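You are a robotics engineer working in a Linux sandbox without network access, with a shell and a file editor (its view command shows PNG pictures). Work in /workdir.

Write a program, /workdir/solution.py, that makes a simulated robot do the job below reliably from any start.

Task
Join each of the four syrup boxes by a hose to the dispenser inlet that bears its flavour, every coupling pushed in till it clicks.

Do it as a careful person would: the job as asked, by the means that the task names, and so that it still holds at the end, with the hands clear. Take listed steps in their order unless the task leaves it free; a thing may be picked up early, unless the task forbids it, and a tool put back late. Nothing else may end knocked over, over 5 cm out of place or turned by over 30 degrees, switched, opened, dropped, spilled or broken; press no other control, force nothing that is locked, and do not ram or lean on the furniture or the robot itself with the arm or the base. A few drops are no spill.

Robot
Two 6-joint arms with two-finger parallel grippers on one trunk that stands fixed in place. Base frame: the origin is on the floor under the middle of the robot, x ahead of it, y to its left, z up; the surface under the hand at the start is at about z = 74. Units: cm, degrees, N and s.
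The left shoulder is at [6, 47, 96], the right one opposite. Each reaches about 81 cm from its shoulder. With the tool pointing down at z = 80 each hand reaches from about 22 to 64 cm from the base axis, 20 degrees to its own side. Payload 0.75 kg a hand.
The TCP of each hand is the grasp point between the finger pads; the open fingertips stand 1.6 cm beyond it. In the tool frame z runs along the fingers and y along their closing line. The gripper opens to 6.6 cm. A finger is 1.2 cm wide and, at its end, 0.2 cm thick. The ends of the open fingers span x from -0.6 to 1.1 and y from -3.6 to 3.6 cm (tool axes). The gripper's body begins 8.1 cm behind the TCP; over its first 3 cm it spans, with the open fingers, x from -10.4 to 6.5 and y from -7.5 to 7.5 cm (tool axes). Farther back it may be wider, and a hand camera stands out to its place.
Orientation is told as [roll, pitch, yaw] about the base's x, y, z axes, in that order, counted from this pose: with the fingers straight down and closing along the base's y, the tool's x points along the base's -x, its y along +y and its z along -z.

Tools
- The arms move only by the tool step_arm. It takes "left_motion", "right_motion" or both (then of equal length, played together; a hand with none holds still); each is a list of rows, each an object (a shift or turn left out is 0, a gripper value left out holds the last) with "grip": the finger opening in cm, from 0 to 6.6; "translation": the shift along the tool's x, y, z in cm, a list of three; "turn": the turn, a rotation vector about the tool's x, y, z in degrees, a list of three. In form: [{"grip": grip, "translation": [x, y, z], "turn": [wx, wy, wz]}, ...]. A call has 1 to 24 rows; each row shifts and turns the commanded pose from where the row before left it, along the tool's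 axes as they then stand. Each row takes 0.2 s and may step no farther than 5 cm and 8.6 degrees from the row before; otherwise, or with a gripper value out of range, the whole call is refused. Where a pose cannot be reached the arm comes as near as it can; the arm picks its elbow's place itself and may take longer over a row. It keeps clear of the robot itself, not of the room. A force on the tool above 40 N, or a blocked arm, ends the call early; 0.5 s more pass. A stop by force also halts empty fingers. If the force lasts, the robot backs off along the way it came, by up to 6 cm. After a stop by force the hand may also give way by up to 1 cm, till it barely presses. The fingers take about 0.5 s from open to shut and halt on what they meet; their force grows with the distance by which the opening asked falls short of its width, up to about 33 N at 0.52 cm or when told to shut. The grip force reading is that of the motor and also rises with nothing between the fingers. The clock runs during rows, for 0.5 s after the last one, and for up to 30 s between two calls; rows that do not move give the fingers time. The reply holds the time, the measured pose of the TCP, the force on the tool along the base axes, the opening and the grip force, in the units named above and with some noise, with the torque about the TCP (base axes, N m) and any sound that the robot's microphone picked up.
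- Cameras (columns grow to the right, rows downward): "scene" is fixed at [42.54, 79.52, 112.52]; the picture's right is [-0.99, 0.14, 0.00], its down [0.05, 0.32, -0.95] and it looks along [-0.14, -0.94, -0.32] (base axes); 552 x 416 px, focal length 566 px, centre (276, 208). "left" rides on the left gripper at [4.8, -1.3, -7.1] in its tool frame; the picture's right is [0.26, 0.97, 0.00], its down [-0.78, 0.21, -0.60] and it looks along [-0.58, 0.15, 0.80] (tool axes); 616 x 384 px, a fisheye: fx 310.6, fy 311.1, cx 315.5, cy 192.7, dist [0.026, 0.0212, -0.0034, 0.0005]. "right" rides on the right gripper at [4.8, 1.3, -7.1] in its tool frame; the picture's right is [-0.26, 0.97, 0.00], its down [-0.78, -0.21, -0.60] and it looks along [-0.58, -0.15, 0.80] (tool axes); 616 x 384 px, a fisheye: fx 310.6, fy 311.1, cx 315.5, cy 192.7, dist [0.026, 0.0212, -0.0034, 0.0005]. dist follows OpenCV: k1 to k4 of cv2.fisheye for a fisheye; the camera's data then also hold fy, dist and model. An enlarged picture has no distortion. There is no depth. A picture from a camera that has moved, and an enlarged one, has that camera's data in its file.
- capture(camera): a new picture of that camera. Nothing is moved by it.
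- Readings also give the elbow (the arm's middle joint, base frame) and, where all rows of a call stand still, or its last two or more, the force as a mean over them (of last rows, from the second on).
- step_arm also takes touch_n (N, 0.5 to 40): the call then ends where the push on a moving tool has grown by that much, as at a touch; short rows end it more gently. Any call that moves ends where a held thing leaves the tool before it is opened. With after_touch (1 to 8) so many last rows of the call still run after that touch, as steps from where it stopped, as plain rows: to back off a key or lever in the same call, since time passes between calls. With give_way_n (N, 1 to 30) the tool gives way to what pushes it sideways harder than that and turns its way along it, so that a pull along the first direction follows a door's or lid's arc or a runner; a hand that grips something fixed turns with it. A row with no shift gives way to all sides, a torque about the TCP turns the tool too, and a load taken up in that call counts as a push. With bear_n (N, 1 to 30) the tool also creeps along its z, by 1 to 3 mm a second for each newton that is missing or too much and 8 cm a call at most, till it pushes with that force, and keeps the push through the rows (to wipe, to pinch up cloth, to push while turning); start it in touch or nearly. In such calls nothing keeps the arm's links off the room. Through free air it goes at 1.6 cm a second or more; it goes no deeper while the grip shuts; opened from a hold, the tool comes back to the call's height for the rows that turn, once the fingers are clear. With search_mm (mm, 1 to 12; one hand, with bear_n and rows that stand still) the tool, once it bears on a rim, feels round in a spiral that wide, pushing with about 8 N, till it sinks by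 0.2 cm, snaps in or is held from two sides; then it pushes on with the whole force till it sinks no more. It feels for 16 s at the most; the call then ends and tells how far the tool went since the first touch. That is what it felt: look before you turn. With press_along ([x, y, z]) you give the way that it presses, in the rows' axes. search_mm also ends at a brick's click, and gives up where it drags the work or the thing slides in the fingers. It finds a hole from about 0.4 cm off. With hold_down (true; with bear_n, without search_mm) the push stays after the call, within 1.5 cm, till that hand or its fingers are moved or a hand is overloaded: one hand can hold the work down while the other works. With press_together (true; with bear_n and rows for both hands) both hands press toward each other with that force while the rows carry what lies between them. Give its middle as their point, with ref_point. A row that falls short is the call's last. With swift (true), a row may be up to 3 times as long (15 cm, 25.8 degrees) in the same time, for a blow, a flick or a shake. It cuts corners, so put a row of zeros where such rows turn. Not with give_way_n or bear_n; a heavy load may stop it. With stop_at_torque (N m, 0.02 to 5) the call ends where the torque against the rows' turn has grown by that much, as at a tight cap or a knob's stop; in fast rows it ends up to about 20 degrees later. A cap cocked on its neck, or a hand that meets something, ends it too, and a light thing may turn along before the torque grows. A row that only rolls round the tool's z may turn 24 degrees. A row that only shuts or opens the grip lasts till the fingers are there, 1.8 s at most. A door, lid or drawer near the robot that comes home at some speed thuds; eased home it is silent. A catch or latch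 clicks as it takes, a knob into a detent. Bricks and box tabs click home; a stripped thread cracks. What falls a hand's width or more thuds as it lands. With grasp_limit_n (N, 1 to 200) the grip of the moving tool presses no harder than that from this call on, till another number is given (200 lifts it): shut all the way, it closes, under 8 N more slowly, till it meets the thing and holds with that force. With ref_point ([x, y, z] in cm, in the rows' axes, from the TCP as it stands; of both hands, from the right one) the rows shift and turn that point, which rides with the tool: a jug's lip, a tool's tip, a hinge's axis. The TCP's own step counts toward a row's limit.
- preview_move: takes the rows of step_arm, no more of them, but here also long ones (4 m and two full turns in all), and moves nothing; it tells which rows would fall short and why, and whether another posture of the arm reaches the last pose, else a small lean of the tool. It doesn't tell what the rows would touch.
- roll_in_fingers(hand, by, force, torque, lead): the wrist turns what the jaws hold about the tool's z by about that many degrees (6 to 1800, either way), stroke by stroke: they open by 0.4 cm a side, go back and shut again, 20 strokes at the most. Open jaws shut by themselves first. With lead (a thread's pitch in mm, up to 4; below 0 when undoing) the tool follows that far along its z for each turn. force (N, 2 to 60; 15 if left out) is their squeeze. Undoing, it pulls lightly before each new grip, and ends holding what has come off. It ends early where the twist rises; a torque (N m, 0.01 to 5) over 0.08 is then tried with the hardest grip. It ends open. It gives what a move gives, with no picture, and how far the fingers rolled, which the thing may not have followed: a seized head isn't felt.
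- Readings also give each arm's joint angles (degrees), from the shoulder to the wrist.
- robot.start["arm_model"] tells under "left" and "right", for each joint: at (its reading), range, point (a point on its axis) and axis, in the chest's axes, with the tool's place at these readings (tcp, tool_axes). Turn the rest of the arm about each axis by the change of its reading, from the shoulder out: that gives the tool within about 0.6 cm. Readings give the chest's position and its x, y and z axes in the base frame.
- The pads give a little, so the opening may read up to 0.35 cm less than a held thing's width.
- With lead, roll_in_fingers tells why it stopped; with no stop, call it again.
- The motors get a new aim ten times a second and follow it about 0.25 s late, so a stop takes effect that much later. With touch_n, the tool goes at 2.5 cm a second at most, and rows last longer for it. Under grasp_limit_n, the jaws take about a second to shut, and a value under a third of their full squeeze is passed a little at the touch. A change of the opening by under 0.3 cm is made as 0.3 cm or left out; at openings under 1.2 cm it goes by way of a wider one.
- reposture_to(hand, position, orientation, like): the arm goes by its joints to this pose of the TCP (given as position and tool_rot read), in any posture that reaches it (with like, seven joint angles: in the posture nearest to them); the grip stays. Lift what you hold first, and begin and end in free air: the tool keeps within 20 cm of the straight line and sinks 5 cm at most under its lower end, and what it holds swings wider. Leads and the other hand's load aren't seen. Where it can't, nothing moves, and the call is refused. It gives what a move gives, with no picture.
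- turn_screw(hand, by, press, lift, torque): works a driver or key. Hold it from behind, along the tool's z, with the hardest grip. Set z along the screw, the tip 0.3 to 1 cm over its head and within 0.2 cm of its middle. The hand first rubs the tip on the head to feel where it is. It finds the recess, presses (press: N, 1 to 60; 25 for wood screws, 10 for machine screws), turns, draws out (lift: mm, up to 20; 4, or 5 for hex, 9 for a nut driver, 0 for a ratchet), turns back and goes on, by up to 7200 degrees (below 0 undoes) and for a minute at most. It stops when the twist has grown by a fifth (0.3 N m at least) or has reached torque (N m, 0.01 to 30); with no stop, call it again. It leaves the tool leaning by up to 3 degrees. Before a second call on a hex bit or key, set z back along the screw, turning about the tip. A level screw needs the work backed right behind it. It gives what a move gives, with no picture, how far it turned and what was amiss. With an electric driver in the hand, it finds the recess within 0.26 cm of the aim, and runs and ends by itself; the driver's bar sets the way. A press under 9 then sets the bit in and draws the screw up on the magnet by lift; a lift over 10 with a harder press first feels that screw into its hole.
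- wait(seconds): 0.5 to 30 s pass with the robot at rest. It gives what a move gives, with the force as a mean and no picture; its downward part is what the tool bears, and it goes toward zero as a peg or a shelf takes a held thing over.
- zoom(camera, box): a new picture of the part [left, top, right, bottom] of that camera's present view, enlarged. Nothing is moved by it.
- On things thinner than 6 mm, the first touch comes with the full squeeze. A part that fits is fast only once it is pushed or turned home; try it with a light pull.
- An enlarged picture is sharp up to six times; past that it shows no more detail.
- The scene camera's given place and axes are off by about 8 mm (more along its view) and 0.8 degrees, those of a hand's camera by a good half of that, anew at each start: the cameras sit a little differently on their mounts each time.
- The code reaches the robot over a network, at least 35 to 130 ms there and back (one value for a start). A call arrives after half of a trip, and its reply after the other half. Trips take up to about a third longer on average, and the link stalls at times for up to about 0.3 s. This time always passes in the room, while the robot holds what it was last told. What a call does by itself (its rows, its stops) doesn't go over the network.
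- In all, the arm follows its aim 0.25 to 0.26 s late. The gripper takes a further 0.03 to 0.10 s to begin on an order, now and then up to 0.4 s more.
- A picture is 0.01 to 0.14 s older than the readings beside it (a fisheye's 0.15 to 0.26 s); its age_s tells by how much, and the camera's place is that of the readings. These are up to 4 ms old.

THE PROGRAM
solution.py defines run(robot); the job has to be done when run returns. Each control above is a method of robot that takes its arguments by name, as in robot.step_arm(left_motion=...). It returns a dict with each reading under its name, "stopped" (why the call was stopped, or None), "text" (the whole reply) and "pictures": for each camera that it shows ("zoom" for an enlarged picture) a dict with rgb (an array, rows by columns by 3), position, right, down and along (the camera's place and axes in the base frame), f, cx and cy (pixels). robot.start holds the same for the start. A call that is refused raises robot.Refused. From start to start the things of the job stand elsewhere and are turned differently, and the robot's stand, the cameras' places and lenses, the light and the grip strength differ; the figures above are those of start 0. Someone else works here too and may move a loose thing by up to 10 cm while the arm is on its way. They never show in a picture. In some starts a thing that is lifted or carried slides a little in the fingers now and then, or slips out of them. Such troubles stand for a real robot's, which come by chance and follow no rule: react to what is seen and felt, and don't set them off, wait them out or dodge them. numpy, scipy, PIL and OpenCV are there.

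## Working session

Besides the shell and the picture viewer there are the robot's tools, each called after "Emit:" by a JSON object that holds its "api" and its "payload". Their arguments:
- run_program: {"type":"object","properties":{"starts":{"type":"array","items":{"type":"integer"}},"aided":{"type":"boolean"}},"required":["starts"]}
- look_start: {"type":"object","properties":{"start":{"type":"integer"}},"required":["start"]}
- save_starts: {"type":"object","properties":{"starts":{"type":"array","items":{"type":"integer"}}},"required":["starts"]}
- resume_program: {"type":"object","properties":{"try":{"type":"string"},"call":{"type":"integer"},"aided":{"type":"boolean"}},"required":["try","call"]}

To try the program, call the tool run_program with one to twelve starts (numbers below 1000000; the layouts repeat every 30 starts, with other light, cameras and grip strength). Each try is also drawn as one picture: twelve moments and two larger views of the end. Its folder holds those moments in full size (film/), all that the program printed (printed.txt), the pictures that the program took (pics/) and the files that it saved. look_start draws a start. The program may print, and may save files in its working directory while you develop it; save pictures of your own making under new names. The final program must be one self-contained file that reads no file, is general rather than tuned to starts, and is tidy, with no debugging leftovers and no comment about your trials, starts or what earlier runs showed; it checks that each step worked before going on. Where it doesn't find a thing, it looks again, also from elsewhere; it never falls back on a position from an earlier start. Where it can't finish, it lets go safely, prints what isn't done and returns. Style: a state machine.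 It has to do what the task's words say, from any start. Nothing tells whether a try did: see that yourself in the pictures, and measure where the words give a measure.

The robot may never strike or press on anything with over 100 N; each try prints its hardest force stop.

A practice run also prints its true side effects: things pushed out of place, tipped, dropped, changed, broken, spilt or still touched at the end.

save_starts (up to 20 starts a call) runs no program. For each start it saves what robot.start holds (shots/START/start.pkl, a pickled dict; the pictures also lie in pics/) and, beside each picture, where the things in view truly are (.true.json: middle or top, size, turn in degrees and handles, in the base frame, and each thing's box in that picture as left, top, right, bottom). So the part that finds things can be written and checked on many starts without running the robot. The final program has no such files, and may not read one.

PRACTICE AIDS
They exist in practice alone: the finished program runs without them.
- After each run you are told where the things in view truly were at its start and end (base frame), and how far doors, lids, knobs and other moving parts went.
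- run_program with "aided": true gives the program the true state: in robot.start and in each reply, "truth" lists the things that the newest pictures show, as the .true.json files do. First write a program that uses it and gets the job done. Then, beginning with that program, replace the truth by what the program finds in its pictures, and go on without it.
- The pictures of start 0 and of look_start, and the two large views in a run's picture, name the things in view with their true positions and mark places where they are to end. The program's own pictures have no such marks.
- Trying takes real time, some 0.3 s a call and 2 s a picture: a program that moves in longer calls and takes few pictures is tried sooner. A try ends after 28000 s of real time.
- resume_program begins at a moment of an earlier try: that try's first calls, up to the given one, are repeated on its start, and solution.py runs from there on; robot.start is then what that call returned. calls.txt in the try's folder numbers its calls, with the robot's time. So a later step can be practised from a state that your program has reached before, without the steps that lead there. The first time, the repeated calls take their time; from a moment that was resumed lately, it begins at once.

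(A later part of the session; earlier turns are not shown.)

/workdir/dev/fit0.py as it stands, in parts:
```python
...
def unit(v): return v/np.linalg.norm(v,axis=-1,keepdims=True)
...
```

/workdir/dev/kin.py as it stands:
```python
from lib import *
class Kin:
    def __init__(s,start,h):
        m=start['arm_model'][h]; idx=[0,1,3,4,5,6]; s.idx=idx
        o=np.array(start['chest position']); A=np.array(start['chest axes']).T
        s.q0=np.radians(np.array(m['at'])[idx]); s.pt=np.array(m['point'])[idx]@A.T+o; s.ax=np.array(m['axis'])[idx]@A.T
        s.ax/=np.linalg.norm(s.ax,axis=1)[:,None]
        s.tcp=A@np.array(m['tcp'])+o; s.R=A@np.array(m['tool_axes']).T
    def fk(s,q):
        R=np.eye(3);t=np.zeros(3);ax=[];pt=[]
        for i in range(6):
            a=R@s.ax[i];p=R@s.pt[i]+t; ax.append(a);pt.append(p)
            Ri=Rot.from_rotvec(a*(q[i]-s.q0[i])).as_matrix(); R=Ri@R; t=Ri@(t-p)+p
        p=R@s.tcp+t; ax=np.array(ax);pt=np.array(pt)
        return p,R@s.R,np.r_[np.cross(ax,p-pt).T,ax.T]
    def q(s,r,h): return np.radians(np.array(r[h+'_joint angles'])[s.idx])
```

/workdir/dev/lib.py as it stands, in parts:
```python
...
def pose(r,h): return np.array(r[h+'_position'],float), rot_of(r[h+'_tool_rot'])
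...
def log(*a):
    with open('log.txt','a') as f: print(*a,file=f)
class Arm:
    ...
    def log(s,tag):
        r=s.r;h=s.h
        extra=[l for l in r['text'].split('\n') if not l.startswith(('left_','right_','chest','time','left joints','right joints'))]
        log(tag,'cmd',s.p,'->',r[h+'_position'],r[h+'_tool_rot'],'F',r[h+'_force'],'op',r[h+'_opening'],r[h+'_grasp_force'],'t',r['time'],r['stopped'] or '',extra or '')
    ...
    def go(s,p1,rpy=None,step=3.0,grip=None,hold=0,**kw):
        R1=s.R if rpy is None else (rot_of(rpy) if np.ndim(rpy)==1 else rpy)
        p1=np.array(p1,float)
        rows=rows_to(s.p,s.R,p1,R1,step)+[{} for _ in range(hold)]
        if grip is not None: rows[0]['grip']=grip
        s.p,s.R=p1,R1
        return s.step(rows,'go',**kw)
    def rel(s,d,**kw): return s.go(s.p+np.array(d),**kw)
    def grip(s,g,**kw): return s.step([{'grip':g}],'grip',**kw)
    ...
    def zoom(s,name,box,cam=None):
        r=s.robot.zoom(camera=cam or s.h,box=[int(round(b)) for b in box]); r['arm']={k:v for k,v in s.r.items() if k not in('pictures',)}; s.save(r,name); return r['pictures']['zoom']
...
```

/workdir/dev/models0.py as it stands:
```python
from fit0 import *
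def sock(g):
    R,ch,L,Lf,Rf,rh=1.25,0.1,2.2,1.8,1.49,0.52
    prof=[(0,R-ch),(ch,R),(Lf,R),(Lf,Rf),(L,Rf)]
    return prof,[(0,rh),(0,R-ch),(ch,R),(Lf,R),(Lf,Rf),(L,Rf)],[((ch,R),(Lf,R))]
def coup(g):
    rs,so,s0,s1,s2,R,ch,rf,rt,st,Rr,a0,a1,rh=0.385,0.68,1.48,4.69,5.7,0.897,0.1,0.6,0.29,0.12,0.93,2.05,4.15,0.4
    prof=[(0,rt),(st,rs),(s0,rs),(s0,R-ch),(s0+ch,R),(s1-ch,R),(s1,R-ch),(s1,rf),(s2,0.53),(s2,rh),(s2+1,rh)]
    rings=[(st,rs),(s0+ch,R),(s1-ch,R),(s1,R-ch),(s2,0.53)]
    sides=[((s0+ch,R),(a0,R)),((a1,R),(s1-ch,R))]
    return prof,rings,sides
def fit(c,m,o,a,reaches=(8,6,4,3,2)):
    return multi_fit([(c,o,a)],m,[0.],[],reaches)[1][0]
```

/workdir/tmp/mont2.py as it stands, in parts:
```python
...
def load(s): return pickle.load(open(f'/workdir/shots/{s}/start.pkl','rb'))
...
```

```bash
cd /workdir; cat > solution.py <<'E'
import sys; sys.path.insert(0,'/workdir/dev')
from models0 import *
from kin import Kin
def run(robot):
    L=Arm(robot,'left'); D=[]; K=Kin(robot.start,'left'); rng=np.random.default_rng(0)
    L.go([38,7.3,90],[0,-30,0],grip=4.5); L.go([45.8,7.3,83]); L.go([46.3,7.3,78.6],hold=1,step=1)
    L.grip(0); q0=K.q(L.r,'left'); J=K.fk(q0)[2].copy(); J[:3]/=100; p0,R0_=pose(L.r,'left')
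    Kq=np.array([60,265,250,60,150,20.])
    for k in range(36):
        F=rng.uniform(-1,1,3)*[12,10,10]+[6,0,0]
        dq=J[:3].T@F/Kq+np.radians(rng.uniform(-1,1,6)*[0,0,0,.5,.5,1]); x=J@dq
        L.go(p0+x[:3]*100,Rot.from_rotvec(x[3:]).as_matrix()@R0_,hold=3,step=1.5)
        if L.r['stopped']: continue
        D.append((L.p,L.R,L.r)); log('wanted',F)
    pickle.dump(D,open('D.pkl','wb'))
    L.go(p0,R0_);L.grip(4); L.rel([0,0,6])
E
```

```text
(no output)
```

Emit:
{"api": "run_program", "payload": {"starts": [19]}}

```text
start 19: the program ran to its end; ended at 79 s after 43 calls; force stops 0; side effects: none; picture: runs/013_start19/film.png
truly, at the start (base frame, cm): syrup hose middle [31.4, 28.2, 74.5]; hose coupling middle [24.3, 13.8, 74.9], turned 162.0 degrees; hose coupling middle [30.5, 12.1, 74.9], turned 166.0 degrees; syrup hose middle [39.8, 26.3, 74.7]; hose coupling middle [36.4, 10.6, 74.9], turned -3.0 degrees; hose coupling middle [42.3, 10.5, 74.9], turned -3.0 degrees; syrup hose middle [25.0, -27.5, 74.5]; hose coupling middle [20.9, -11.9, 74.9], turned -177.0 degrees; hose coupling middle [27.2, -11.6, 74.9], turned -179.0 degrees; syrup hose middle [40.9, -29.7, 74.5]; hose coupling middle [34.1, -15.8, 74.9], turned -156.0 degrees; hose coupling middle [39.9, -13.1, 74.9], turned -158.0 degrees; mint syrup box middle [57.9, -20.0, 79.7], turned -90.0 degrees; peach syrup box middle [55.0, -33.6, 79.7], turned -87.0 degrees; syrup dispenser middle [57.9, 0.0, 89.0], turned -90.0 degrees; drip mat middle [35.1, 1.3, 74.2], turned -90.0 degrees
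truly, at the end (base frame, cm): syrup hose middle [31.4, 28.2, 74.5]; hose coupling middle [24.3, 13.8, 74.9], turned 162.0 degrees; hose coupling middle [30.5, 12.1, 74.9], turned 166.0 degrees; syrup hose middle [39.8, 26.3, 74.7]; hose coupling middle [36.4, 10.6, 74.9], turned -3.0 degrees; hose coupling middle [42.3, 10.5, 74.9], turned -3.0 degrees; syrup hose middle [25.0, -27.5, 74.5]; hose coupling middle [20.9, -11.9, 74.9], turned -177.0 degrees; hose coupling middle [27.2, -11.6, 74.9], turned -179.0 degrees; syrup hose middle [40.9, -29.7, 74.5]; hose coupling middle [34.1, -15.8, 74.9], turned -156.0 degrees; hose coupling middle [39.9, -13.1, 74.9], turned -158.0 degrees; drip mat middle [35.1, 1.3, 74.2], turned -90.0 degrees; syrup dispenser middle [58.0, 0.0, 89.0], turned -90.0 degrees; grape syrup box middle [57.9, 20.0, 79.7], turned -90.0 degrees; mint syrup box middle [57.9, -20.0, 79.7], turned -90.0 degrees
```

```bash
cd /workdir/dev;  grep -B1 wanted ../runs/013_start19/log.txt | cut -c1-130 | head -16; cat > stiff4.py <<'E'
from kin import *
def rec(K,p,R,r,h):
    pm,Rm=pose(r,h); pf,Rf,J=K.fk(K.q(r,h)); J=J.copy(); J[:3]/=100
    dq=np.linalg.solve(J,np.r_[(p-pm)/100,Rot.from_matrix(R@Rm.T).as_rotvec()])
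    return J,dq,np.array(r[h+'_force']),np.array(r[h+'_torque'])
start=pickle.load(open(f'/workdir/shots/19/start.pkl','rb')); K=Kin(start,'left')
D=[rec(K,p,R,r,'left') for p,R,r in pickle.load(open('/workdir/runs/013_start19/D.pkl','rb'))]
DQ=np.array([d[1] for d in D]); T=np.array([-J.T@np.r_[F,Tq] for J,dq,F,Tq in D])
co=np.array([np.polyfit(DQ[:,i],T[:,i],1) for i in range(6)])
print('K',co[:,0].round(0),'off',co[:,1],'corr',np.array([np.corrcoef(DQ[:,i],T[:,i])[0,1] for i in range(6)]),'dq std',np.degrees(DQ.std(0)))
A=[];b=[]
for J,dq,F,Tq in D:
    M=np.linalg.pinv(J[:3].T); A.append(np.c_[-M[:,:5]*dq[:5],np.eye(3)]);b.append(F)
A=np.vstack(A);b=np.concatenate(b); k=np.linalg.lstsq(A,b,rcond=None)[0]; print(k.round(1),(A@k-b).std(),b.std())
X=np.c_[DQ,np.ones(len(DQ))]
for i in range(6):
    k=np.linalg.lstsq(X,T[:,i],rcond=None)[0]; print(i,k.round(1),(X@k-T[:,i]).std().round(2),T[:,i].std().round(2))
E
python3 stiff4.py
```

```text
go cmd [47.22  8.62 78.05] -> [46.07, 7.32, 78.71] [0.7, -29.6, -0.5] F [-10.0, 5.5, 8.0] op 2.41 33.3 t 8.3  
wanted [ 9.29 -4.6  -9.18]
--
go cmd [45.47  7.62 77.34] -> [46.21, 7.38, 78.63] [0.9, -29.6, -0.3] F [1.4, -1.4, 11.0] op 2.41 33.1 t 11.8  ['stops so far: 1']
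wanted [ 1.19 -1.55 -9.43]
--
go cmd [50.16 10.64 79.97] -> [46.24, 7.39, 78.64] [1.0, -28.9, -0.5] F [-12.4, -5.7, -1.3] op 2.41 32.8 t 16.4  ['stops so far: 2
wanted [5.66 7.79 8.68]
go cmd [49.65  9.13 80.39] -> [46.24, 7.37, 78.63] [1.3, -29.4, -1.1] F [-12.3, -1.5, -2.2] op 2.41 32.6 t 18.1  ['stops so far: 2
wanted [15.37 -5.46  2.46]
go cmd [45.02  5.44 79.13] -> [46.23, 7.36, 78.63] [1.5, -29.7, -1.4] F [0.2, 5.7, 2.3] op 2.41 32.7 t 20.3  ['stops so far: 2']
wanted [ 2.07 -6.99 -0.99]
go cmd [47.81  7.71 80.04] -> [46.23, 7.37, 78.63] [1.3, -30.0, -1.2] F [-2.4, -4.7, -1.2] op 2.41 32.2 t 22.1  ['stops so far: 2'
wanted [ 7.93 -4.03  3.44]
go cmd [49.53 11.37 78.37] -> [46.26, 7.4, 78.64] [0.7, -29.2, -0.3] F [-13.5, 0.6, 3.6] op 2.41 32.7 t 23.9  ['stops so far: 2']
wanted [ 4.57  9.09 -0.  ]
K [ 70. 231. 279.  55.  76.  16.] off [-0.43  0.71 -1.01  0.32 -0.01  0.12] corr [0.99 0.89 0.78 0.97 0.71 0.79] dq std [2.55 0.78 0.6  1.11 0.72 0.59]
[ 35.3 208.  142.  594.6 125.2  -0.1   0.2   1.9] 3.19164099735173 7.341796430465019
0 [ 81.3  22.2 -26.8 -17.4  26.9  31.9  -0.5] 0.49 3.16
1 [ -38.4  118.3  143.3  111.7 -126.4  -72.9    1.5] 0.99 3.56
2 [ -6.7  -9.8 187.   95.6  -2.7 -83.1   1.4] 1.4 3.78
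3 [ 7.3 -0.3 20.1 38.5 -1.7  8.1  0.3] 0.17 1.09
4 [  1.  -43.6  73.4  17.2  52.1 -25.    0.4] 0.63 1.35
5 [-5.8 -5.2 -7.6 17.8 -2.1 16.1  0.1] 0.06 0.21
```

```bash
cd /workdir/dev;  grep -o "stopped in row[^\[]*" ../runs/013_start19/log.txt | cut -c1-200| sort | uniq -c; sed -n 5,32p ../runs/013_start19/log.txt | cut -c1-120
```

```text
      1 stopped in row 6 (left hand): the arm was blocked; the commanded pose is now the measured one 
      1 stopped in row 6 (left hand): the arm was blocked; the commanded pose is now the measured one']
      2 stopped in row 7 (left hand): the arm was blocked; the commanded pose is now the measured one 
      2 stopped in row 7 (left hand): the arm was blocked; the commanded pose is now the measured one']
      1 stopped in row 9 (left hand): the arm was blocked; the commanded pose is now the measured one 
      1 stopped in row 9 (left hand): the arm was blocked; the commanded pose is now the measured one']
go cmd [47.22  8.62 78.05] -> [46.07, 7.32, 78.71] [0.7, -29.6, -0.5] F [-10.0, 5.5, 8.0] op 2.41 33.3 t 8.3  
wanted [ 9.29 -4.6  -9.18]
go cmd [46.22  7.37 78.66] -> [46.22, 7.37, 78.66] [1.6, -29.0, -0.7] F [-0.1, -1.1, 4.2] op 2.41 33.4 t 10.2 stopped in
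go cmd [45.47  7.62 77.34] -> [46.21, 7.38, 78.63] [0.9, -29.6, -0.3] F [1.4, -1.4, 11.0] op 2.41 33.1 t 11.8  ['stops s
wanted [ 1.19 -1.55 -9.43]
go cmd [46.22  7.38 78.65] -> [46.22, 7.38, 78.65] [1.1, -28.9, -0.5] F [-1.3, 1.5, -0.7] op 2.41 33.1 t 14.4 stopped in
go cmd [50.16 10.64 79.97] -> [46.24, 7.39, 78.64] [1.0, -28.9, -0.5] F [-12.4, -5.7, -1.3] op 2.41 32.8 t 16.4  ['stops
wanted [5.66 7.79 8.68]
go cmd [49.65  9.13 80.39] -> [46.24, 7.37, 78.63] [1.3, -29.4, -1.1] F [-12.3, -1.5, -2.2] op 2.41 32.6 t 18.1  ['stops
wanted [15.37 -5.46  2.46]
go cmd [45.02  5.44 79.13] -> [46.23, 7.36, 78.63] [1.5, -29.7, -1.4] F [0.2, 5.7, 2.3] op 2.41 32.7 t 20.3  ['stops so 
wanted [ 2.07 -6.99 -0.99]
go cmd [47.81  7.71 80.04] -> [46.23, 7.37, 78.63] [1.3, -30.0, -1.2] F [-2.4, -4.7, -1.2] op 2.41 32.2 t 22.1  ['stops 
wanted [ 7.93 -4.03  3.44]
go cmd [49.53 11.37 78.37] -> [46.26, 7.4, 78.64] [0.7, -29.2, -0.3] F [-13.5, 0.6, 3.6] op 2.41 32.7 t 23.9  ['stops so
wanted [ 4.57  9.09 -0.  ]
go cmd [48.3   8.4  79.92] -> [46.26, 7.38, 78.64] [0.7, -29.2, -0.2] F [-7.0, -1.3, -1.8] op 2.41 33.0 t 25.8  ['stops 
wanted [5.94 0.59 5.72]
go cmd [46.41  7.34 78.57] -> [46.41, 7.34, 78.57] [1.1, -29.1, 0.3] F [2.7, -4.7, 2.2] op 2.41 33.0 t 27.8 stopped in r
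go cmd [49.84 10.74 78.7 ] -> [46.43, 7.36, 78.55] [0.5, -29.5, 0.0] F [-10.1, -6.1, 5.9] op 2.41 33.8 t 29.8  ['stops s
wanted [13.74 -0.4  -5.35]
go cmd [45.71  7.51 78.46] -> [46.37, 7.37, 78.56] [0.2, -29.9, 0.1] F [9.6, -9.7, -0.6] op 2.41 33.2 t 31.8  ['stops so
wanted [-5.03  4.64  2.29]
go cmd [45.81  8.98 76.62] -> [46.38, 7.39, 78.55] [0.2, -29.7, -0.4] F [9.0, -12.7, 5.9] op 2.41 32.9 t 33.5  ['stops s
wanted [-4.41  6.83 -8.67]
go cmd [48.93  9.59 78.72] -> [46.4, 7.37, 78.55] [0.3, -29.6, -0.7] F [-14.5, 5.3, 1.8] op 2.41 32.4 t 35.3  ['stops so
wanted [15.31 -5.48 -7.51]
go cmd [48.88 10.31 78.94] -> [46.38, 7.38, 78.56] [0.4, -29.5, -0.7] F [-4.0, -6.7, -4.4] op 2.41 33.3 t 36.7  ['stops 
```

```bash
cd /workdir/dev; cat >> kin.py <<'E'
    def ik(s,p,R,q):
        q=q.copy()
        for i in range(8):
            pf,Rf,J=s.fk(q); q+=np.linalg.solve(J,np.r_[p-pf,Rot.from_matrix(R@Rf.T).as_rotvec()])
        return q
E
sed -i 's|    dq=np.linalg.solve(J,np.r_\[(p-pm)/100.*|    dq=K.ik(p,R,K.q(r,h))-K.ik(pm,Rm,K.q(r,h))|' stiff4.py; python3 stiff4.py
```

```text
K [ 70. 216. 247.  61.  64.  20.] off [-0.42 -0.35  1.13  0.26 -0.11  0.15] corr [0.98 0.79 0.92 0.96 0.61 0.74] dq std [2.55 0.75 0.8  0.98 0.74 0.45]
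[ 51.6 217.3 169.9 276.4 159.    0.6  -1.2  -0. ] 2.86753424900642 7.341796430465019
0 [ 85.2  26.1 -30.5 -16.   26.   26.9  -0.5] 0.48 3.16
1 [ -51.2  103.9  173.8  108.7 -128.   -59.6    1.3] 0.91 3.56
2 [-27.1 -24.7 213.8  88.8   1.2 -62.3   1.3] 1.26 3.78
3 [ 4.9 -1.6 25.2 38.  -1.6  9.6  0.3] 0.17 1.09
4 [ -7.9 -49.3  81.   13.8  55.  -16.1   0.4] 0.58 1.35
5 [-5.8 -5.5 -6.  18.2 -2.7 15.3  0.1] 0.06 0.21
```

```bash
cd /workdir; cat > solution.py <<'E'
import sys; sys.path.insert(0,'/workdir/dev')
from models0 import *
from kin import Kin
def run(robot):
    L=Arm(robot,'left'); K=Kin(pickle.load(open('/workdir/shots/0/start.pkl','rb')),'left')
    axis=unit(np.array([1,.02,.02])); p0,Rs=L.p.copy(),L.R.copy(); q0=K.q(L.r,'left')
    Kq=np.array([75,230,250,55,90,17.]); tip=Rs@np.array([-2.0,0,2.3])
    for F in (0,2,4,6,9,12,15,18,21,24,27,30):
        s=max((pose(L.r,'left')[0]-p0)@axis,0.45)
        q=K.ik(p0+s*axis,Rs,q0); J=K.fk(q)[2].copy(); J[:3]/=100
        w=np.r_[F*axis,np.cross(tip/100,F*axis)]; dq=J.T@w/Kq; dq[0]=np.clip(dq[0],-np.radians(4.4),np.radians(4.4))
        p,R,_=K.fk(q+dq); log(F,np.degrees(dq))
        r=L.go(p,R,hold=2,step=0.7)
        if r['stopped'] or 'click' in r['text']: break
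    L.zoom('a9',[40,230,220,370],'scene')
    L.go(p0+axis*((pose(L.r,'left')[0]-p0)@axis-0.3),Rs)
    L.grip(3); L.rel([-1,0,5]); L.zoom('a10',[40,230,220,370],'scene')
    print(open('log.txt').read())
E
```

```text
(no output)
```

Emit:
{"api": "resume_program", "payload": {"try": "008_start0", "call": 16}}

```text
start 0: the program ran to its end; ended at 39 s after 17 calls; force stops 0; side effects: none; picture: runs/014_start0/film.png
truly, at the start (base frame, cm): syrup hose middle [36.1, 21.2, 74.5]; hose coupling middle [31.9, 5.6, 74.9], turned 175.0 degrees; hose coupling middle [38.3, 5.2, 74.9], turned 173.0 degrees; syrup hose middle [46.3, 24.6, 74.5]; hose coupling middle [43.7, 8.7, 74.9], turned -179.0 degrees; hose coupling middle [50.1, 8.9, 74.9], turned 179.0 degrees; syrup hose middle [41.1, -32.2, 74.5]; hose coupling middle [33.7, -17.9, 74.9], turned -165.0 degrees; hose coupling middle [39.8, -16.1, 74.9], turned -166.0 degrees; syrup hose middle [50.7, -34.6, 74.5]; hose coupling middle [45.0, -19.5, 74.9], turned -171.0 degrees; hose coupling middle [51.3, -18.4, 74.9], turned -173.0 degrees; drip mat middle [45.8, -4.6, 74.2], turned -91.0 degrees; mint syrup box middle [66.0, -24.5, 79.7], turned -89.0 degrees; grape syrup box middle [67.9, 15.0, 79.7], turned -90.0 degrees; peach syrup box middle [67.0, -40.4, 79.7], turned -98.0 degrees
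truly, at the end (base frame, cm): syrup hose middle [35.9, 21.2, 74.5]; hose coupling middle [31.9, 5.6, 74.9], turned -3.0 degrees; hose coupling middle [38.3, 5.2, 74.9], turned -3.0 degrees; syrup hose middle [44.1, 24.6, 75.3]; hose coupling middle [43.7, 9.0, 74.9], turned -174.0 degrees; hose coupling middle [54.8, 15.0, 78.2], turned -69.0 degrees; syrup hose middle [41.1, -32.2, 74.5]; hose coupling middle [33.7, -17.9, 74.9], turned -165.0 degrees; hose coupling middle [39.8, -16.1, 74.9], turned -166.0 degrees; syrup hose middle [50.7, -34.6, 74.5]; hose coupling middle [45.0, -19.5, 74.9], turned -171.0 degrees; hose coupling middle [51.3, -18.4, 74.9], turned -173.0 degrees; grape syrup box middle [68.0, 15.0, 79.7], turned -90.0 degrees; lemon syrup box middle [66.7, 28.4, 79.7], turned -93.0 degrees; drip mat middle [45.8, -4.6, 74.2], turned -91.0 degrees; syrup dispenser middle [67.9, -5.0, 89.0], turned -90.0 degrees
0 [0. 0. 0. 0. 0. 0.]
go cmd [52.87 14.34 79.31] -> [52.87, 14.34, 79.29] [0.5, -22.8, 0.7] F [-7.9, 6.4, 1.0] op 1.65 33.0 t 21.5  
2 [-0.51 -0.07 -0.12 -0.24 -0.15  0.  ]
go cmd [53.3  14.69 79.48] -> [53.02, 14.4, 79.35] [0.3, -22.7, 0.9] F [-9.0, 5.7, 1.3] op 1.65 32.9 t 22.7  
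4 [-1.03 -0.15 -0.25 -0.47 -0.29  0.  ]
go cmd [53.89 15.06 79.66] -> [53.13, 14.37, 79.32] [0.3, -22.8, 0.8] F [-10.7, 5.4, 1.6] op 1.65 33.4 t 24.0  
6 [-1.54 -0.22 -0.37 -0.71 -0.44  0.  ]
go cmd [54.42 15.43 79.83] -> [53.24, 14.4, 79.31] [0.4, -22.8, 0.7] F [-13.8, 6.7, 0.8] op 1.65 32.9 t 25.2  
9 [-2.31 -0.33 -0.56 -1.07 -0.67  0.  ]
go cmd [55.17 16.   80.1 ] -> [53.31, 14.4, 79.31] [0.4, -22.8, 0.6] F [-14.8, 4.8, -0.2] op 1.65 33.0 t 26.6  
12 [-3.08 -0.44 -0.74 -1.42 -0.89  0.  ]
go cmd [55.86 16.58 80.37] -> [53.34, 14.41, 79.31] [0.3, -22.9, 0.6] F [-15.0, 3.4, 0.4] op 1.65 33.0 t 27.9  
15 [-3.85 -0.55 -0.93 -1.77 -1.12  0.  ]
go cmd [56.51 17.17 80.64] -> [53.63, 14.46, 79.32] [0.3, -23.3, 0.5] F [-17.0, 3.9, -1.8] op 1.65 32.7 t 29.3  
18 [-4.4  -0.67 -1.11 -2.13 -1.35  0.01]
go cmd [57.3  17.61 80.92] -> [53.86, 14.5, 79.33] [0.4, -23.0, 0.6] F [-24.6, 5.4, -1.1] op 1.65 32.9 t 30.7  
21 [-4.4  -0.78 -1.29 -2.48 -1.59  0.01]
go cmd [57.75 17.56 81.21] -> [53.94, 14.51, 79.34] [0.5, -23.0, 0.6] F [-28.6, 7.7, 0.6] op 1.65 32.7 t 31.8  
24 [-4.4  -0.89 -1.48 -2.84 -1.82  0.01]
go cmd [58.04 17.49 81.49] -> [53.99, 14.51, 79.35] [0.6, -22.9, 0.6] F [-26.6, 5.6, -0.6] op 1.65 32.8 t 33.0  
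27 [-4.4  -1.   -1.66 -3.19 -2.06  0.01]
go cmd [58.3  17.42 81.77] -> [54.02, 14.5, 79.34] [0.7, -22.9, 0.6] F [-30.7, 9.3, 0.0] op 1.65 33.5 t 34.2  
30 [-4.4  -1.11 -1.85 -3.55 -2.29  0.01]
go cmd [58.53 17.35 82.06] -> [54.07, 14.48, 79.35] [0.8, -23.1, 0.3] F [-33.1, 9.1, -0.3] op 1.65 32.5 t 35.3  
go cmd [53.77 14.36 79.33] -> [54.15, 14.39, 79.38] [0.6, -23.4, 0.5] F [2.2, -0.1, 1.8] op 1.65 32.8 t 36.6  
grip cmd [53.77 14.36 79.33] -> [54.09, 14.36, 79.37] [0.4, -23.2, 0.7] F [1.0, -1.2, 0.2] op 3.04 0.1 t 37.5  
go cmd [52.77 14.36 84.33] -> [53.4, 14.78, 83.38] [0.7, -22.7, 1.4] F [8.0, -6.7, -2.3] op 3.04 0.1 t 38.5
```

```bash
cd /workdir; ls; ls runs | tail -5; cat solution.py; cat dev/lib.py; cat dev/kin.py
```

```text
dev
pics
runs
shots
solution.py
start0
tmp
010_start0
011_start19
012_start0
013_start19
014_start0
import sys; sys.path.insert(0,'/workdir/dev')
from models0 import *
from kin import Kin
def run(robot):
    L=Arm(robot,'left'); K=Kin(pickle.load(open('/workdir/shots/0/start.pkl','rb')),'left')
    axis=unit(np.array([1,.02,.02])); p0,Rs=L.p.copy(),L.R.copy(); q0=K.q(L.r,'left')
    Kq=np.array([75,230,250,55,90,17.]); tip=Rs@np.array([-2.0,0,2.3])
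    for F in (0,2,4,6,9,12,15,18,21,24,27,30):
        s=max((pose(L.r,'left')[0]-p0)@axis,0.45)
        q=K.ik(p0+s*axis,Rs,q0); J=K.fk(q)[2].copy(); J[:3]/=100
        w=np.r_[F*axis,np.cross(tip/100,F*axis)]; dq=J.T@w/Kq; dq[0]=np.clip(dq[0],-np.radians(4.4),np.radians(4.4))
        p,R,_=K.fk(q+dq); log(F,np.degrees(dq))
        r=L.go(p,R,hold=2,step=0.7)
        if r['stopped'] or 'click' in r['text']: break
    L.zoom('a9',[40,230,220,370],'scene')
    L.go(p0+axis*((pose(L.r,'left')[0]-p0)@axis-0.3),Rs)
    L.grip(3); L.rel([-1,0,5]); L.zoom('a10',[40,230,220,370],'scene')
    print(open('log.txt').read())
import numpy as np, os, sys, pickle, time, cv2
from scipy.spatial.transform import Rotation as Rot
np.set_printoptions(precision=2,suppress=True,linewidth=200)
R0=np.diag([-1.,1.,-1.])
def rot_of(rpy): return Rot.from_euler('xyz',rpy,degrees=True).as_matrix()@R0
def pose(r,h): return np.array(r[h+'_position'],float), rot_of(r[h+'_tool_rot'])
def rows_to(p0,Ra,p1,Rb,step=3.0,ang=7.0):
    rv=Rot.from_matrix(Ra.T@Rb).as_rotvec()
    n=int(max(1,np.ceil(np.linalg.norm(p1-p0)/step),np.ceil(np.degrees(np.linalg.norm(rv))/ang)))
    rows=[];R=Ra
    for i in range(n):
        rows.append({'translation':(R.T@(p1-p0)/n).tolist(),'turn':np.degrees(rv/n).tolist()})
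        R=R@Rot.from_rotvec(rv/n).as_matrix()
    return rows
def project(c,P):
    P=np.atleast_2d(P)-c['position']
    x,y,z=P@c['right'],P@c['down'],P@c['along']
    if c.get('model')=='fisheye':
        r=np.hypot(x,y)+1e-12; t=np.arctan2(r,z); k=c['dist']
        td=t*(1+k[0]*t**2+k[1]*t**4+k[2]*t**6+k[3]*t**8)
        return np.stack([c['cx']+c['f']*td*x/r,c['cy']+c['fy']*td*y/r],1)
    return np.stack([c['cx']+c['f']*x/z,c['cy']+c['f']*y/z],1)
def rays(c,uv):
    uv=np.atleast_2d(uv).astype(float)
    a=(uv[:,0]-c['cx'])/c['f']; b=(uv[:,1]-c['cy'])/c.get('fy',c['f'])
    if c.get('model')=='fisheye':
        td=np.hypot(a,b)+1e-12; t=td.copy(); k=c['dist']
        for i in range(10): t=td/(1+k[0]*t**2+k[1]*t**4+k[2]*t**6+k[3]*t**8)
        d=np.stack([np.sin(t)*a/td,np.sin(t)*b/td,np.cos(t)],1)
    else:
        d=np.stack([a,b,np.ones_like(a)],1); d/=np.linalg.norm(d,axis=1)[:,None]
    return d@np.array([c['right'],c['down'],c['along']])
def log(*a):
    with open('log.txt','a') as f: print(*a,file=f)
class Arm:
    def __init__(s,robot,h):
        s.robot=robot;s.h=h;s.p,s.R=pose(robot.start,h);s.r=robot.start;s.n=0
    def log(s,tag):
        r=s.r;h=s.h
        extra=[l for l in r['text'].split('\n') if not l.startswith(('left_','right_','chest','time','left joints','right joints'))]
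        log(tag,'cmd',s.p,'->',r[h+'_position'],r[h+'_tool_rot'],'F',r[h+'_force'],'op',r[h+'_opening'],r[h+'_grasp_force'],'t',r['time'],r['stopped'] or '',extra or '')
    def step(s,rows,tag='',**kw):
        for i in range(0,len(rows),24):
            s.r=s.robot.step_arm(**{s.h+'_motion':rows[i:i+24]},**kw)
        if s.r['stopped'] or 'out of reach' in s.r['text']: s.p,s.R=pose(s.r,s.h)
        s.log(tag);return s.r
    def go(s,p1,rpy=None,step=3.0,grip=None,hold=0,**kw):
        R1=s.R if rpy is None else (rot_of(rpy) if np.ndim(rpy)==1 else rpy)
        p1=np.array(p1,float)
        rows=rows_to(s.p,s.R,p1,R1,step)+[{} for _ in range(hold)]
        if grip is not None: rows[0]['grip']=grip
        s.p,s.R=p1,R1
        return s.step(rows,'go',**kw)
    def rel(s,d,**kw): return s.go(s.p+np.array(d),**kw)
    def grip(s,g,**kw): return s.step([{'grip':g}],'grip',**kw)
    def save(s,r,name):
        pickle.dump(r,open(f'{name}.pkl','wb'))
    def cap(s,name,cam=None):
        r=s.robot.capture(camera=cam or s.h); r['arm']={k:v for k,v in s.r.items() if k not in('pictures',)}; s.save(r,name); return r['pictures'][cam or s.h]
    def zoom(s,name,box,cam=None):
        r=s.robot.zoom(camera=cam or s.h,box=[int(round(b)) for b in box]); r['arm']={k:v for k,v in s.r.items() if k not in('pictures',)}; s.save(r,name); return r['pictures']['zoom']
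    def zoom_at(s,name,c,P,half,cam=None):
        u,v=project(c,P)[0]; H,W=c['rgb'].shape[:2]
        u=np.clip(u,half,W-half); v=np.clip(v,half,H-half)
        return s.zoom(name,[u-half,v-half,u+half,v+half],cam)
from lib import *
class Kin:
    def __init__(s,start,h):
        m=start['arm_model'][h]; idx=[0,1,3,4,5,6]; s.idx=idx
        o=np.array(start['chest position']); A=np.array(start['chest axes']).T
        s.q0=np.radians(np.array(m['at'])[idx]); s.pt=np.array(m['point'])[idx]@A.T+o; s.ax=np.array(m['axis'])[idx]@A.T
        s.ax/=np.linalg.norm(s.ax,axis=1)[:,None]
        s.tcp=A@np.array(m['tcp'])+o; s.R=A@np.array(m['tool_axes']).T
    def fk(s,q):
        R=np.eye(3);t=np.zeros(3);ax=[];pt=[]
        for i in range(6):
            a=R@s.ax[i];p=R@s.pt[i]+t; ax.append(a);pt.append(p)
            Ri=Rot.from_rotvec(a*(q[i]-s.q0[i])).as_matrix(); R=Ri@R; t=Ri@(t-p)+p
        p=R@s.tcp+t; ax=np.array(ax);pt=np.array(pt)
        return p,R@s.R,np.r_[np.cross(ax,p-pt).T,ax.T]
    def q(s,r,h): return np.radians(np.array(r[h+'_joint angles'])[s.idx])
    def ik(s,p,R,q):
        q=q.copy()
        for i in range(8):
            pf,Rf,J=s.fk(q); q+=np.linalg.solve(J,np.r_[p-pf,Rot.from_matrix(R@Rf.T).as_rotvec()])
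        return q
```

```bash
cd /workdir; ls runs/014_start0; cat runs/014_start0/log.txt; cat runs/014_start0/calls.txt | tail -30; cat dev/fit0.py dev/models0.py dev/show.py
```

```text
a10.pkl
a9.pkl
calls.txt
film
film.png
log.txt
pics
printed.txt
solution.py
0 [0. 0. 0. 0. 0. 0.]
go cmd [52.87 14.34 79.31] -> [52.87, 14.34, 79.29] [0.5, -22.8, 0.7] F [-7.9, 6.4, 1.0] op 1.65 33.0 t 21.5  
2 [-0.51 -0.07 -0.12 -0.24 -0.15  0.  ]
go cmd [53.3  14.69 79.48] -> [53.02, 14.4, 79.35] [0.3, -22.7, 0.9] F [-9.0, 5.7, 1.3] op 1.65 32.9 t 22.7  
4 [-1.03 -0.15 -0.25 -0.47 -0.29  0.  ]
go cmd [53.89 15.06 79.66] -> [53.13, 14.37, 79.32] [0.3, -22.8, 0.8] F [-10.7, 5.4, 1.6] op 1.65 33.4 t 24.0  
6 [-1.54 -0.22 -0.37 -0.71 -0.44  0.  ]
go cmd [54.42 15.43 79.83] -> [53.24, 14.4, 79.31] [0.4, -22.8, 0.7] F [-13.8, 6.7, 0.8] op 1.65 32.9 t 25.2  
9 [-2.31 -0.33 -0.56 -1.07 -0.67  0.  ]
go cmd [55.17 16.   80.1 ] -> [53.31, 14.4, 79.31] [0.4, -22.8, 0.6] F [-14.8, 4.8, -0.2] op 1.65 33.0 t 26.6  
12 [-3.08 -0.44 -0.74 -1.42 -0.89  0.  ]
go cmd [55.86 16.58 80.37] -> [53.34, 14.41, 79.31] [0.3, -22.9, 0.6] F [-15.0, 3.4, 0.4] op 1.65 33.0 t 27.9  
15 [-3.85 -0.55 -0.93 -1.77 -1.12  0.  ]
go cmd [56.51 17.17 80.64] -> [53.63, 14.46, 79.32] [0.3, -23.3, 0.5] F [-17.0, 3.9, -1.8] op 1.65 32.7 t 29.3  
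18 [-4.4  -0.67 -1.11 -2.13 -1.35  0.01]
go cmd [57.3  17.61 80.92] -> [53.86, 14.5, 79.33] [0.4, -23.0, 0.6] F [-24.6, 5.4, -1.1] op 1.65 32.9 t 30.7  
21 [-4.4  -0.78 -1.29 -2.48 -1.59  0.01]
go cmd [57.75 17.56 81.21] -> [53.94, 14.51, 79.34] [0.5, -23.0, 0.6] F [-28.6, 7.7, 0.6] op 1.65 32.7 t 31.8  
24 [-4.4  -0.89 -1.48 -2.84 -1.82  0.01]
go cmd [58.04 17.49 81.49] -> [53.99, 14.51, 79.35] [0.6, -22.9, 0.6] F [-26.6, 5.6, -0.6] op 1.65 32.8 t 33.0  
27 [-4.4  -1.   -1.66 -3.19 -2.06  0.01]
go cmd [58.3  17.42 81.77] -> [54.02, 14.5, 79.34] [0.7, -22.9, 0.6] F [-30.7, 9.3, 0.0] op 1.65 33.5 t 34.2  
30 [-4.4  -1.11 -1.85 -3.55 -2.29  0.01]
go cmd [58.53 17.35 82.06] -> [54.07, 14.48, 79.35] [0.8, -23.1, 0.3] F [-33.1, 9.1, -0.3] op 1.65 32.5 t 35.3  
go cmd [53.77 14.36 79.33] -> [54.15, 14.39, 79.38] [0.6, -23.4, 0.5] F [2.2, -0.1, 1.8] op 1.65 32.8 t 36.6  
grip cmd [53.77 14.36 79.33] -> [54.09, 14.36, 79.37] [0.4, -23.2, 0.7] F [1.0, -1.2, 0.2] op 3.04 0.1 t 37.5  
go cmd [52.77 14.36 84.33] -> [53.4, 14.78, 83.38] [0.7, -22.7, 1.4] F [8.0, -6.7, -2.3] op 3.04 0.1 t 38.5  
4 8.3 s step_arm
5 8.3 s zoom
6 9.8 s step_arm
7 13.1 s step_arm
8 14.1 s step_arm
9 14.2 s zoom
10 15.8 s step_arm
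11 15.8 s zoom
12 17.3 s step_arm
13 17.4 s zoom
14 18.9 s step_arm
15 18.9 s zoom
16 20.3 s step_arm
17 21.5 s step_arm
18 22.7 s step_arm
19 24.0 s step_arm
20 25.2 s step_arm
21 26.6 s step_arm
22 27.9 s step_arm
23 29.3 s step_arm
24 30.7 s step_arm
25 31.8 s step_arm
26 33.0 s step_arm
27 34.2 s step_arm
28 35.3 s step_arm
29 35.4 s zoom
30 36.6 s step_arm
31 37.5 s step_arm
32 38.5 s step_arm
33 38.5 s zoom
from lib import *
from scipy.optimize import least_squares
def unit(v): return v/np.linalg.norm(v,axis=-1,keepdims=True)
def across(a):
    u=unit(np.cross(a,[0,0,1.])); return u,np.cross(u,a)
def contour(profile,rings,sides,o,a,eye,n_ring=48,n_side=6):
    """samples as (kind, index, param)"""
    u,v=across(a); E=np.array([(eye-o)@a,(eye-o)@u,(eye-o)@v]); d=np.hypot(E[1],E[2]); fe=np.arctan2(E[2],E[1])
    S=[]
    for s,r in rings:
        f=fe+(np.arange(n_ring)+.5)*2*np.pi/n_ring
        S.append(np.c_[np.full(n_ring,s),r*np.cos(f),r*np.sin(f),0*f,-np.sin(f),np.cos(f)])
    for (s0,r0),(s1,r1) in sides:
        t=(np.arange(n_side)+.5)/n_side; s=s0+t*(s1-s0); r=r0+t*(r1-r0); k=(r1-r0)/(s1-s0)
        for sg in(1,-1):
            f=fe+sg*np.arccos(np.clip((r+k*(E[0]-s))/d,-1,1))
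            S.append(np.c_[s,r*np.cos(f),r*np.sin(f),1+0*f,k*np.cos(f),k*np.sin(f)])
    S=np.vstack(S); P=S[:,:3]
    Q=P[:,None]+unit(E-P)[:,None]*np.r_[0.03,0.06,np.arange(0.1,6,0.06)][None,:,None]
    pr=np.array(profile)
    vis=~(np.hypot(Q[...,1],Q[...,2])<np.interp(Q[...,0],pr[:,0]+1e-6*np.arange(len(pr)),pr[:,1],left=0,right=0)-0.004).any(1)
    B=np.array([a,u,v])
    return o+P@B,S[:,3:]@B,vis
def edges(img,c,P,T,reach):
    uv=project(c,P); t=unit(project(c,P+0.01*T)-uv); n=np.c_[-t[:,1],t[:,0]]
    k=np.arange(-reach-2,reach+2.1,0.5); acc=0
    for w in(-2,0,2):
        q=(uv+w*t)[:,None]+n[:,None]*k[None,:,None]
        acc=acc+cv2.remap(img,(q[...,0]-.5).astype('f4'),(q[...,1]-.5).astype('f4'),cv2.INTER_LINEAR,borderMode=cv2.BORDER_REPLICATE)/3
    g=np.linalg.norm(acc[:,4:]-acc[:,:-4],axis=2); k=k[2:-2]
    pk=(g[:,1:-1]>=g[:,2:])&(g[:,1:-1]>g[:,:-2])
    sc=np.where(pk,np.minimum(g[:,1:-1],0.3)*np.exp(-(k[1:-1]/reach)**2),0)
    j=sc.argmax(1)+1; i=np.arange(len(j))
    off=k[j]+0.25*(g[i,j+1]-g[i,j-1])/np.maximum(2*g[i,j]-g[i,j+1]-g[i,j-1],1e-6)
    return uv+n*off[:,None],n,np.where(sc.max(1)>0,g[i,j],0)
def prep(c): return np.log(cv2.GaussianBlur(c['rgb'].astype('f4'),(0,0),0.8)+15)
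def turned(a,x):
    u,v=across(a); return unit(a+x[0]*u+x[1]*v)
def multi_fit(views,model,g0,free,reaches=(12,8,5,3,3,2,2)):
    g=np.array(g0,float); poses=[(np.array(o,float),unit(np.array(a,float))) for c,o,a in views]; imgs=[prep(c) for c,_,_ in views]
    for it,reach in enumerate(reaches):
        fr=free if it>=2 else []
        obs=[]
        for (c,_,_),(o,a),im in zip(views,poses,imgs):
            P,T,vis=contour(*model(g),o,a,c['position']); e,n,w=edges(im,c,P,T,reach); ok=vis&(w>0.06)&(e>3).all(1)&(e<612).all(1); obs.append((e,n,ok))
        def res(x):
            gg=g.copy(); gg[fr]+=x[:len(fr)]; out=[x[:len(fr)]*3]
            for k,((c,_,_),(o,a),(e,n,ok)) in enumerate(zip(views,poses,obs)):
                y=x[len(fr)+5*k:][:5]; P,T,_=contour(*model(gg),o+y[:3],turned(a,y[3:]),c['position'])
                out.append(((project(c,P)-e)*n).sum(1)[ok])
            return np.concatenate(out)
        r=least_squares(res,np.zeros(len(fr)+5*len(views)),loss='cauchy',f_scale=max(reach/4,0.6),max_nfev=6,diff_step=None)
        g[fr]+=r.x[:len(fr)]
        poses=[(o+r.x[len(fr)+5*k:][:3],turned(a,r.x[len(fr)+5*k+3:][:2])) for k,(o,a) in enumerate(poses)]
    print('med',np.median(np.abs(r.fun)))
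    return g,poses
def overlay(c,model,g,o,a,k=2,pad=25):
    P,T,vis=contour(*model(g),o,a,c['position']); uv=project(c,P[vis])
    im=cv2.resize((255*(c['rgb']/255.)**0.7).astype('u1'),None,fx=k,fy=k,interpolation=cv2.INTER_CUBIC)
    for p in uv: cv2.circle(im,(int(p[0]*k*16-8),int(p[1]*k*16-8)),18,(255,0,0),-1,cv2.LINE_AA,4)
    lo=np.maximum((uv.min(0)-pad)*k,0).astype(int); hi=((uv.max(0)+pad)*k).astype(int)
    return im[lo[1]:hi[1],lo[0]:hi[0]]
def ld(f): return list(pickle.load(open(f'/workdir/runs/{f}.pkl','rb'))['pictures'].values())[0]
def from_px(c,p1,s1,p2,s2,a):
    """axis through two image points at axial coords s1,s2, direction guess a"""
    r1,r2=rays(c,[p1,p2]); a=unit(np.array(a,float)); n=unit(np.cross(r1,r2)); a=unit(a-n*(a@n))
    d=np.linalg.lstsq(np.c_[-r1,r2],a*(s2-s1),rcond=None)[0]
    return c['position']+d[0]*r1-a*s1,a
from fit0 import *
def sock(g):
    R,ch,L,Lf,Rf,rh=1.25,0.1,2.2,1.8,1.49,0.52
    prof=[(0,R-ch),(ch,R),(Lf,R),(Lf,Rf),(L,Rf)]
    return prof,[(0,rh),(0,R-ch),(ch,R),(Lf,R),(Lf,Rf),(L,Rf)],[((ch,R),(Lf,R))]
def coup(g):
    rs,so,s0,s1,s2,R,ch,rf,rt,st,Rr,a0,a1,rh=0.385,0.68,1.48,4.69,5.7,0.897,0.1,0.6,0.29,0.12,0.93,2.05,4.15,0.4
    prof=[(0,rt),(st,rs),(s0,rs),(s0,R-ch),(s0+ch,R),(s1-ch,R),(s1,R-ch),(s1,rf),(s2,0.53),(s2,rh),(s2+1,rh)]
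    rings=[(st,rs),(s0+ch,R),(s1-ch,R),(s1,R-ch),(s2,0.53)]
    sides=[((s0+ch,R),(a0,R)),((a1,R),(s1-ch,R))]
    return prof,rings,sides
def fit(c,m,o,a,reaches=(8,6,4,3,2)):
    return multi_fit([(c,o,a)],m,[0.],[],reaches)[1][0]
import sys,pickle,numpy as np,cv2
def img(p):
    if p.endswith('.pkl'):
        r=pickle.load(open(p,'rb')); return list(r['pictures'].values())[0]['rgb']
    return cv2.imread(p)[...,::-1]
def sheet(ims,cols,out,h=None,labels=None):
    if h: ims=[cv2.resize(i,(int(i.shape[1]*h/i.shape[0]),h),interpolation=cv2.INTER_AREA) for i in ims]
    H=max(i.shape[0] for i in ims);W=max(i.shape[1] for i in ims)
    rows=(len(ims)+cols-1)//cols
    o=np.zeros((rows*H,cols*W,3),np.uint8)
    for k,i in enumerate(ims):
        if i.ndim==2: i=np.dstack([i]*3)
        o[k//cols*H:k//cols*H+i.shape[0],k%cols*W:k%cols*W+i.shape[1]]=i
        if labels: cv2.putText(o,labels[k],(k%cols*W+3,k//cols*H+14),0,0.5,(255,255,0),1,cv2.LINE_AA)
    cv2.imwrite(out,o[...,::-1])
if __name__=='__main__':
    cols=int(sys.argv[1]);h=int(sys.argv[2]);fs=sys.argv[3:]
    sheet([img(f) for f in fs],cols,'/workdir/tmp/v.png',h or None,[f.split('/')[-1] for f in fs])
```

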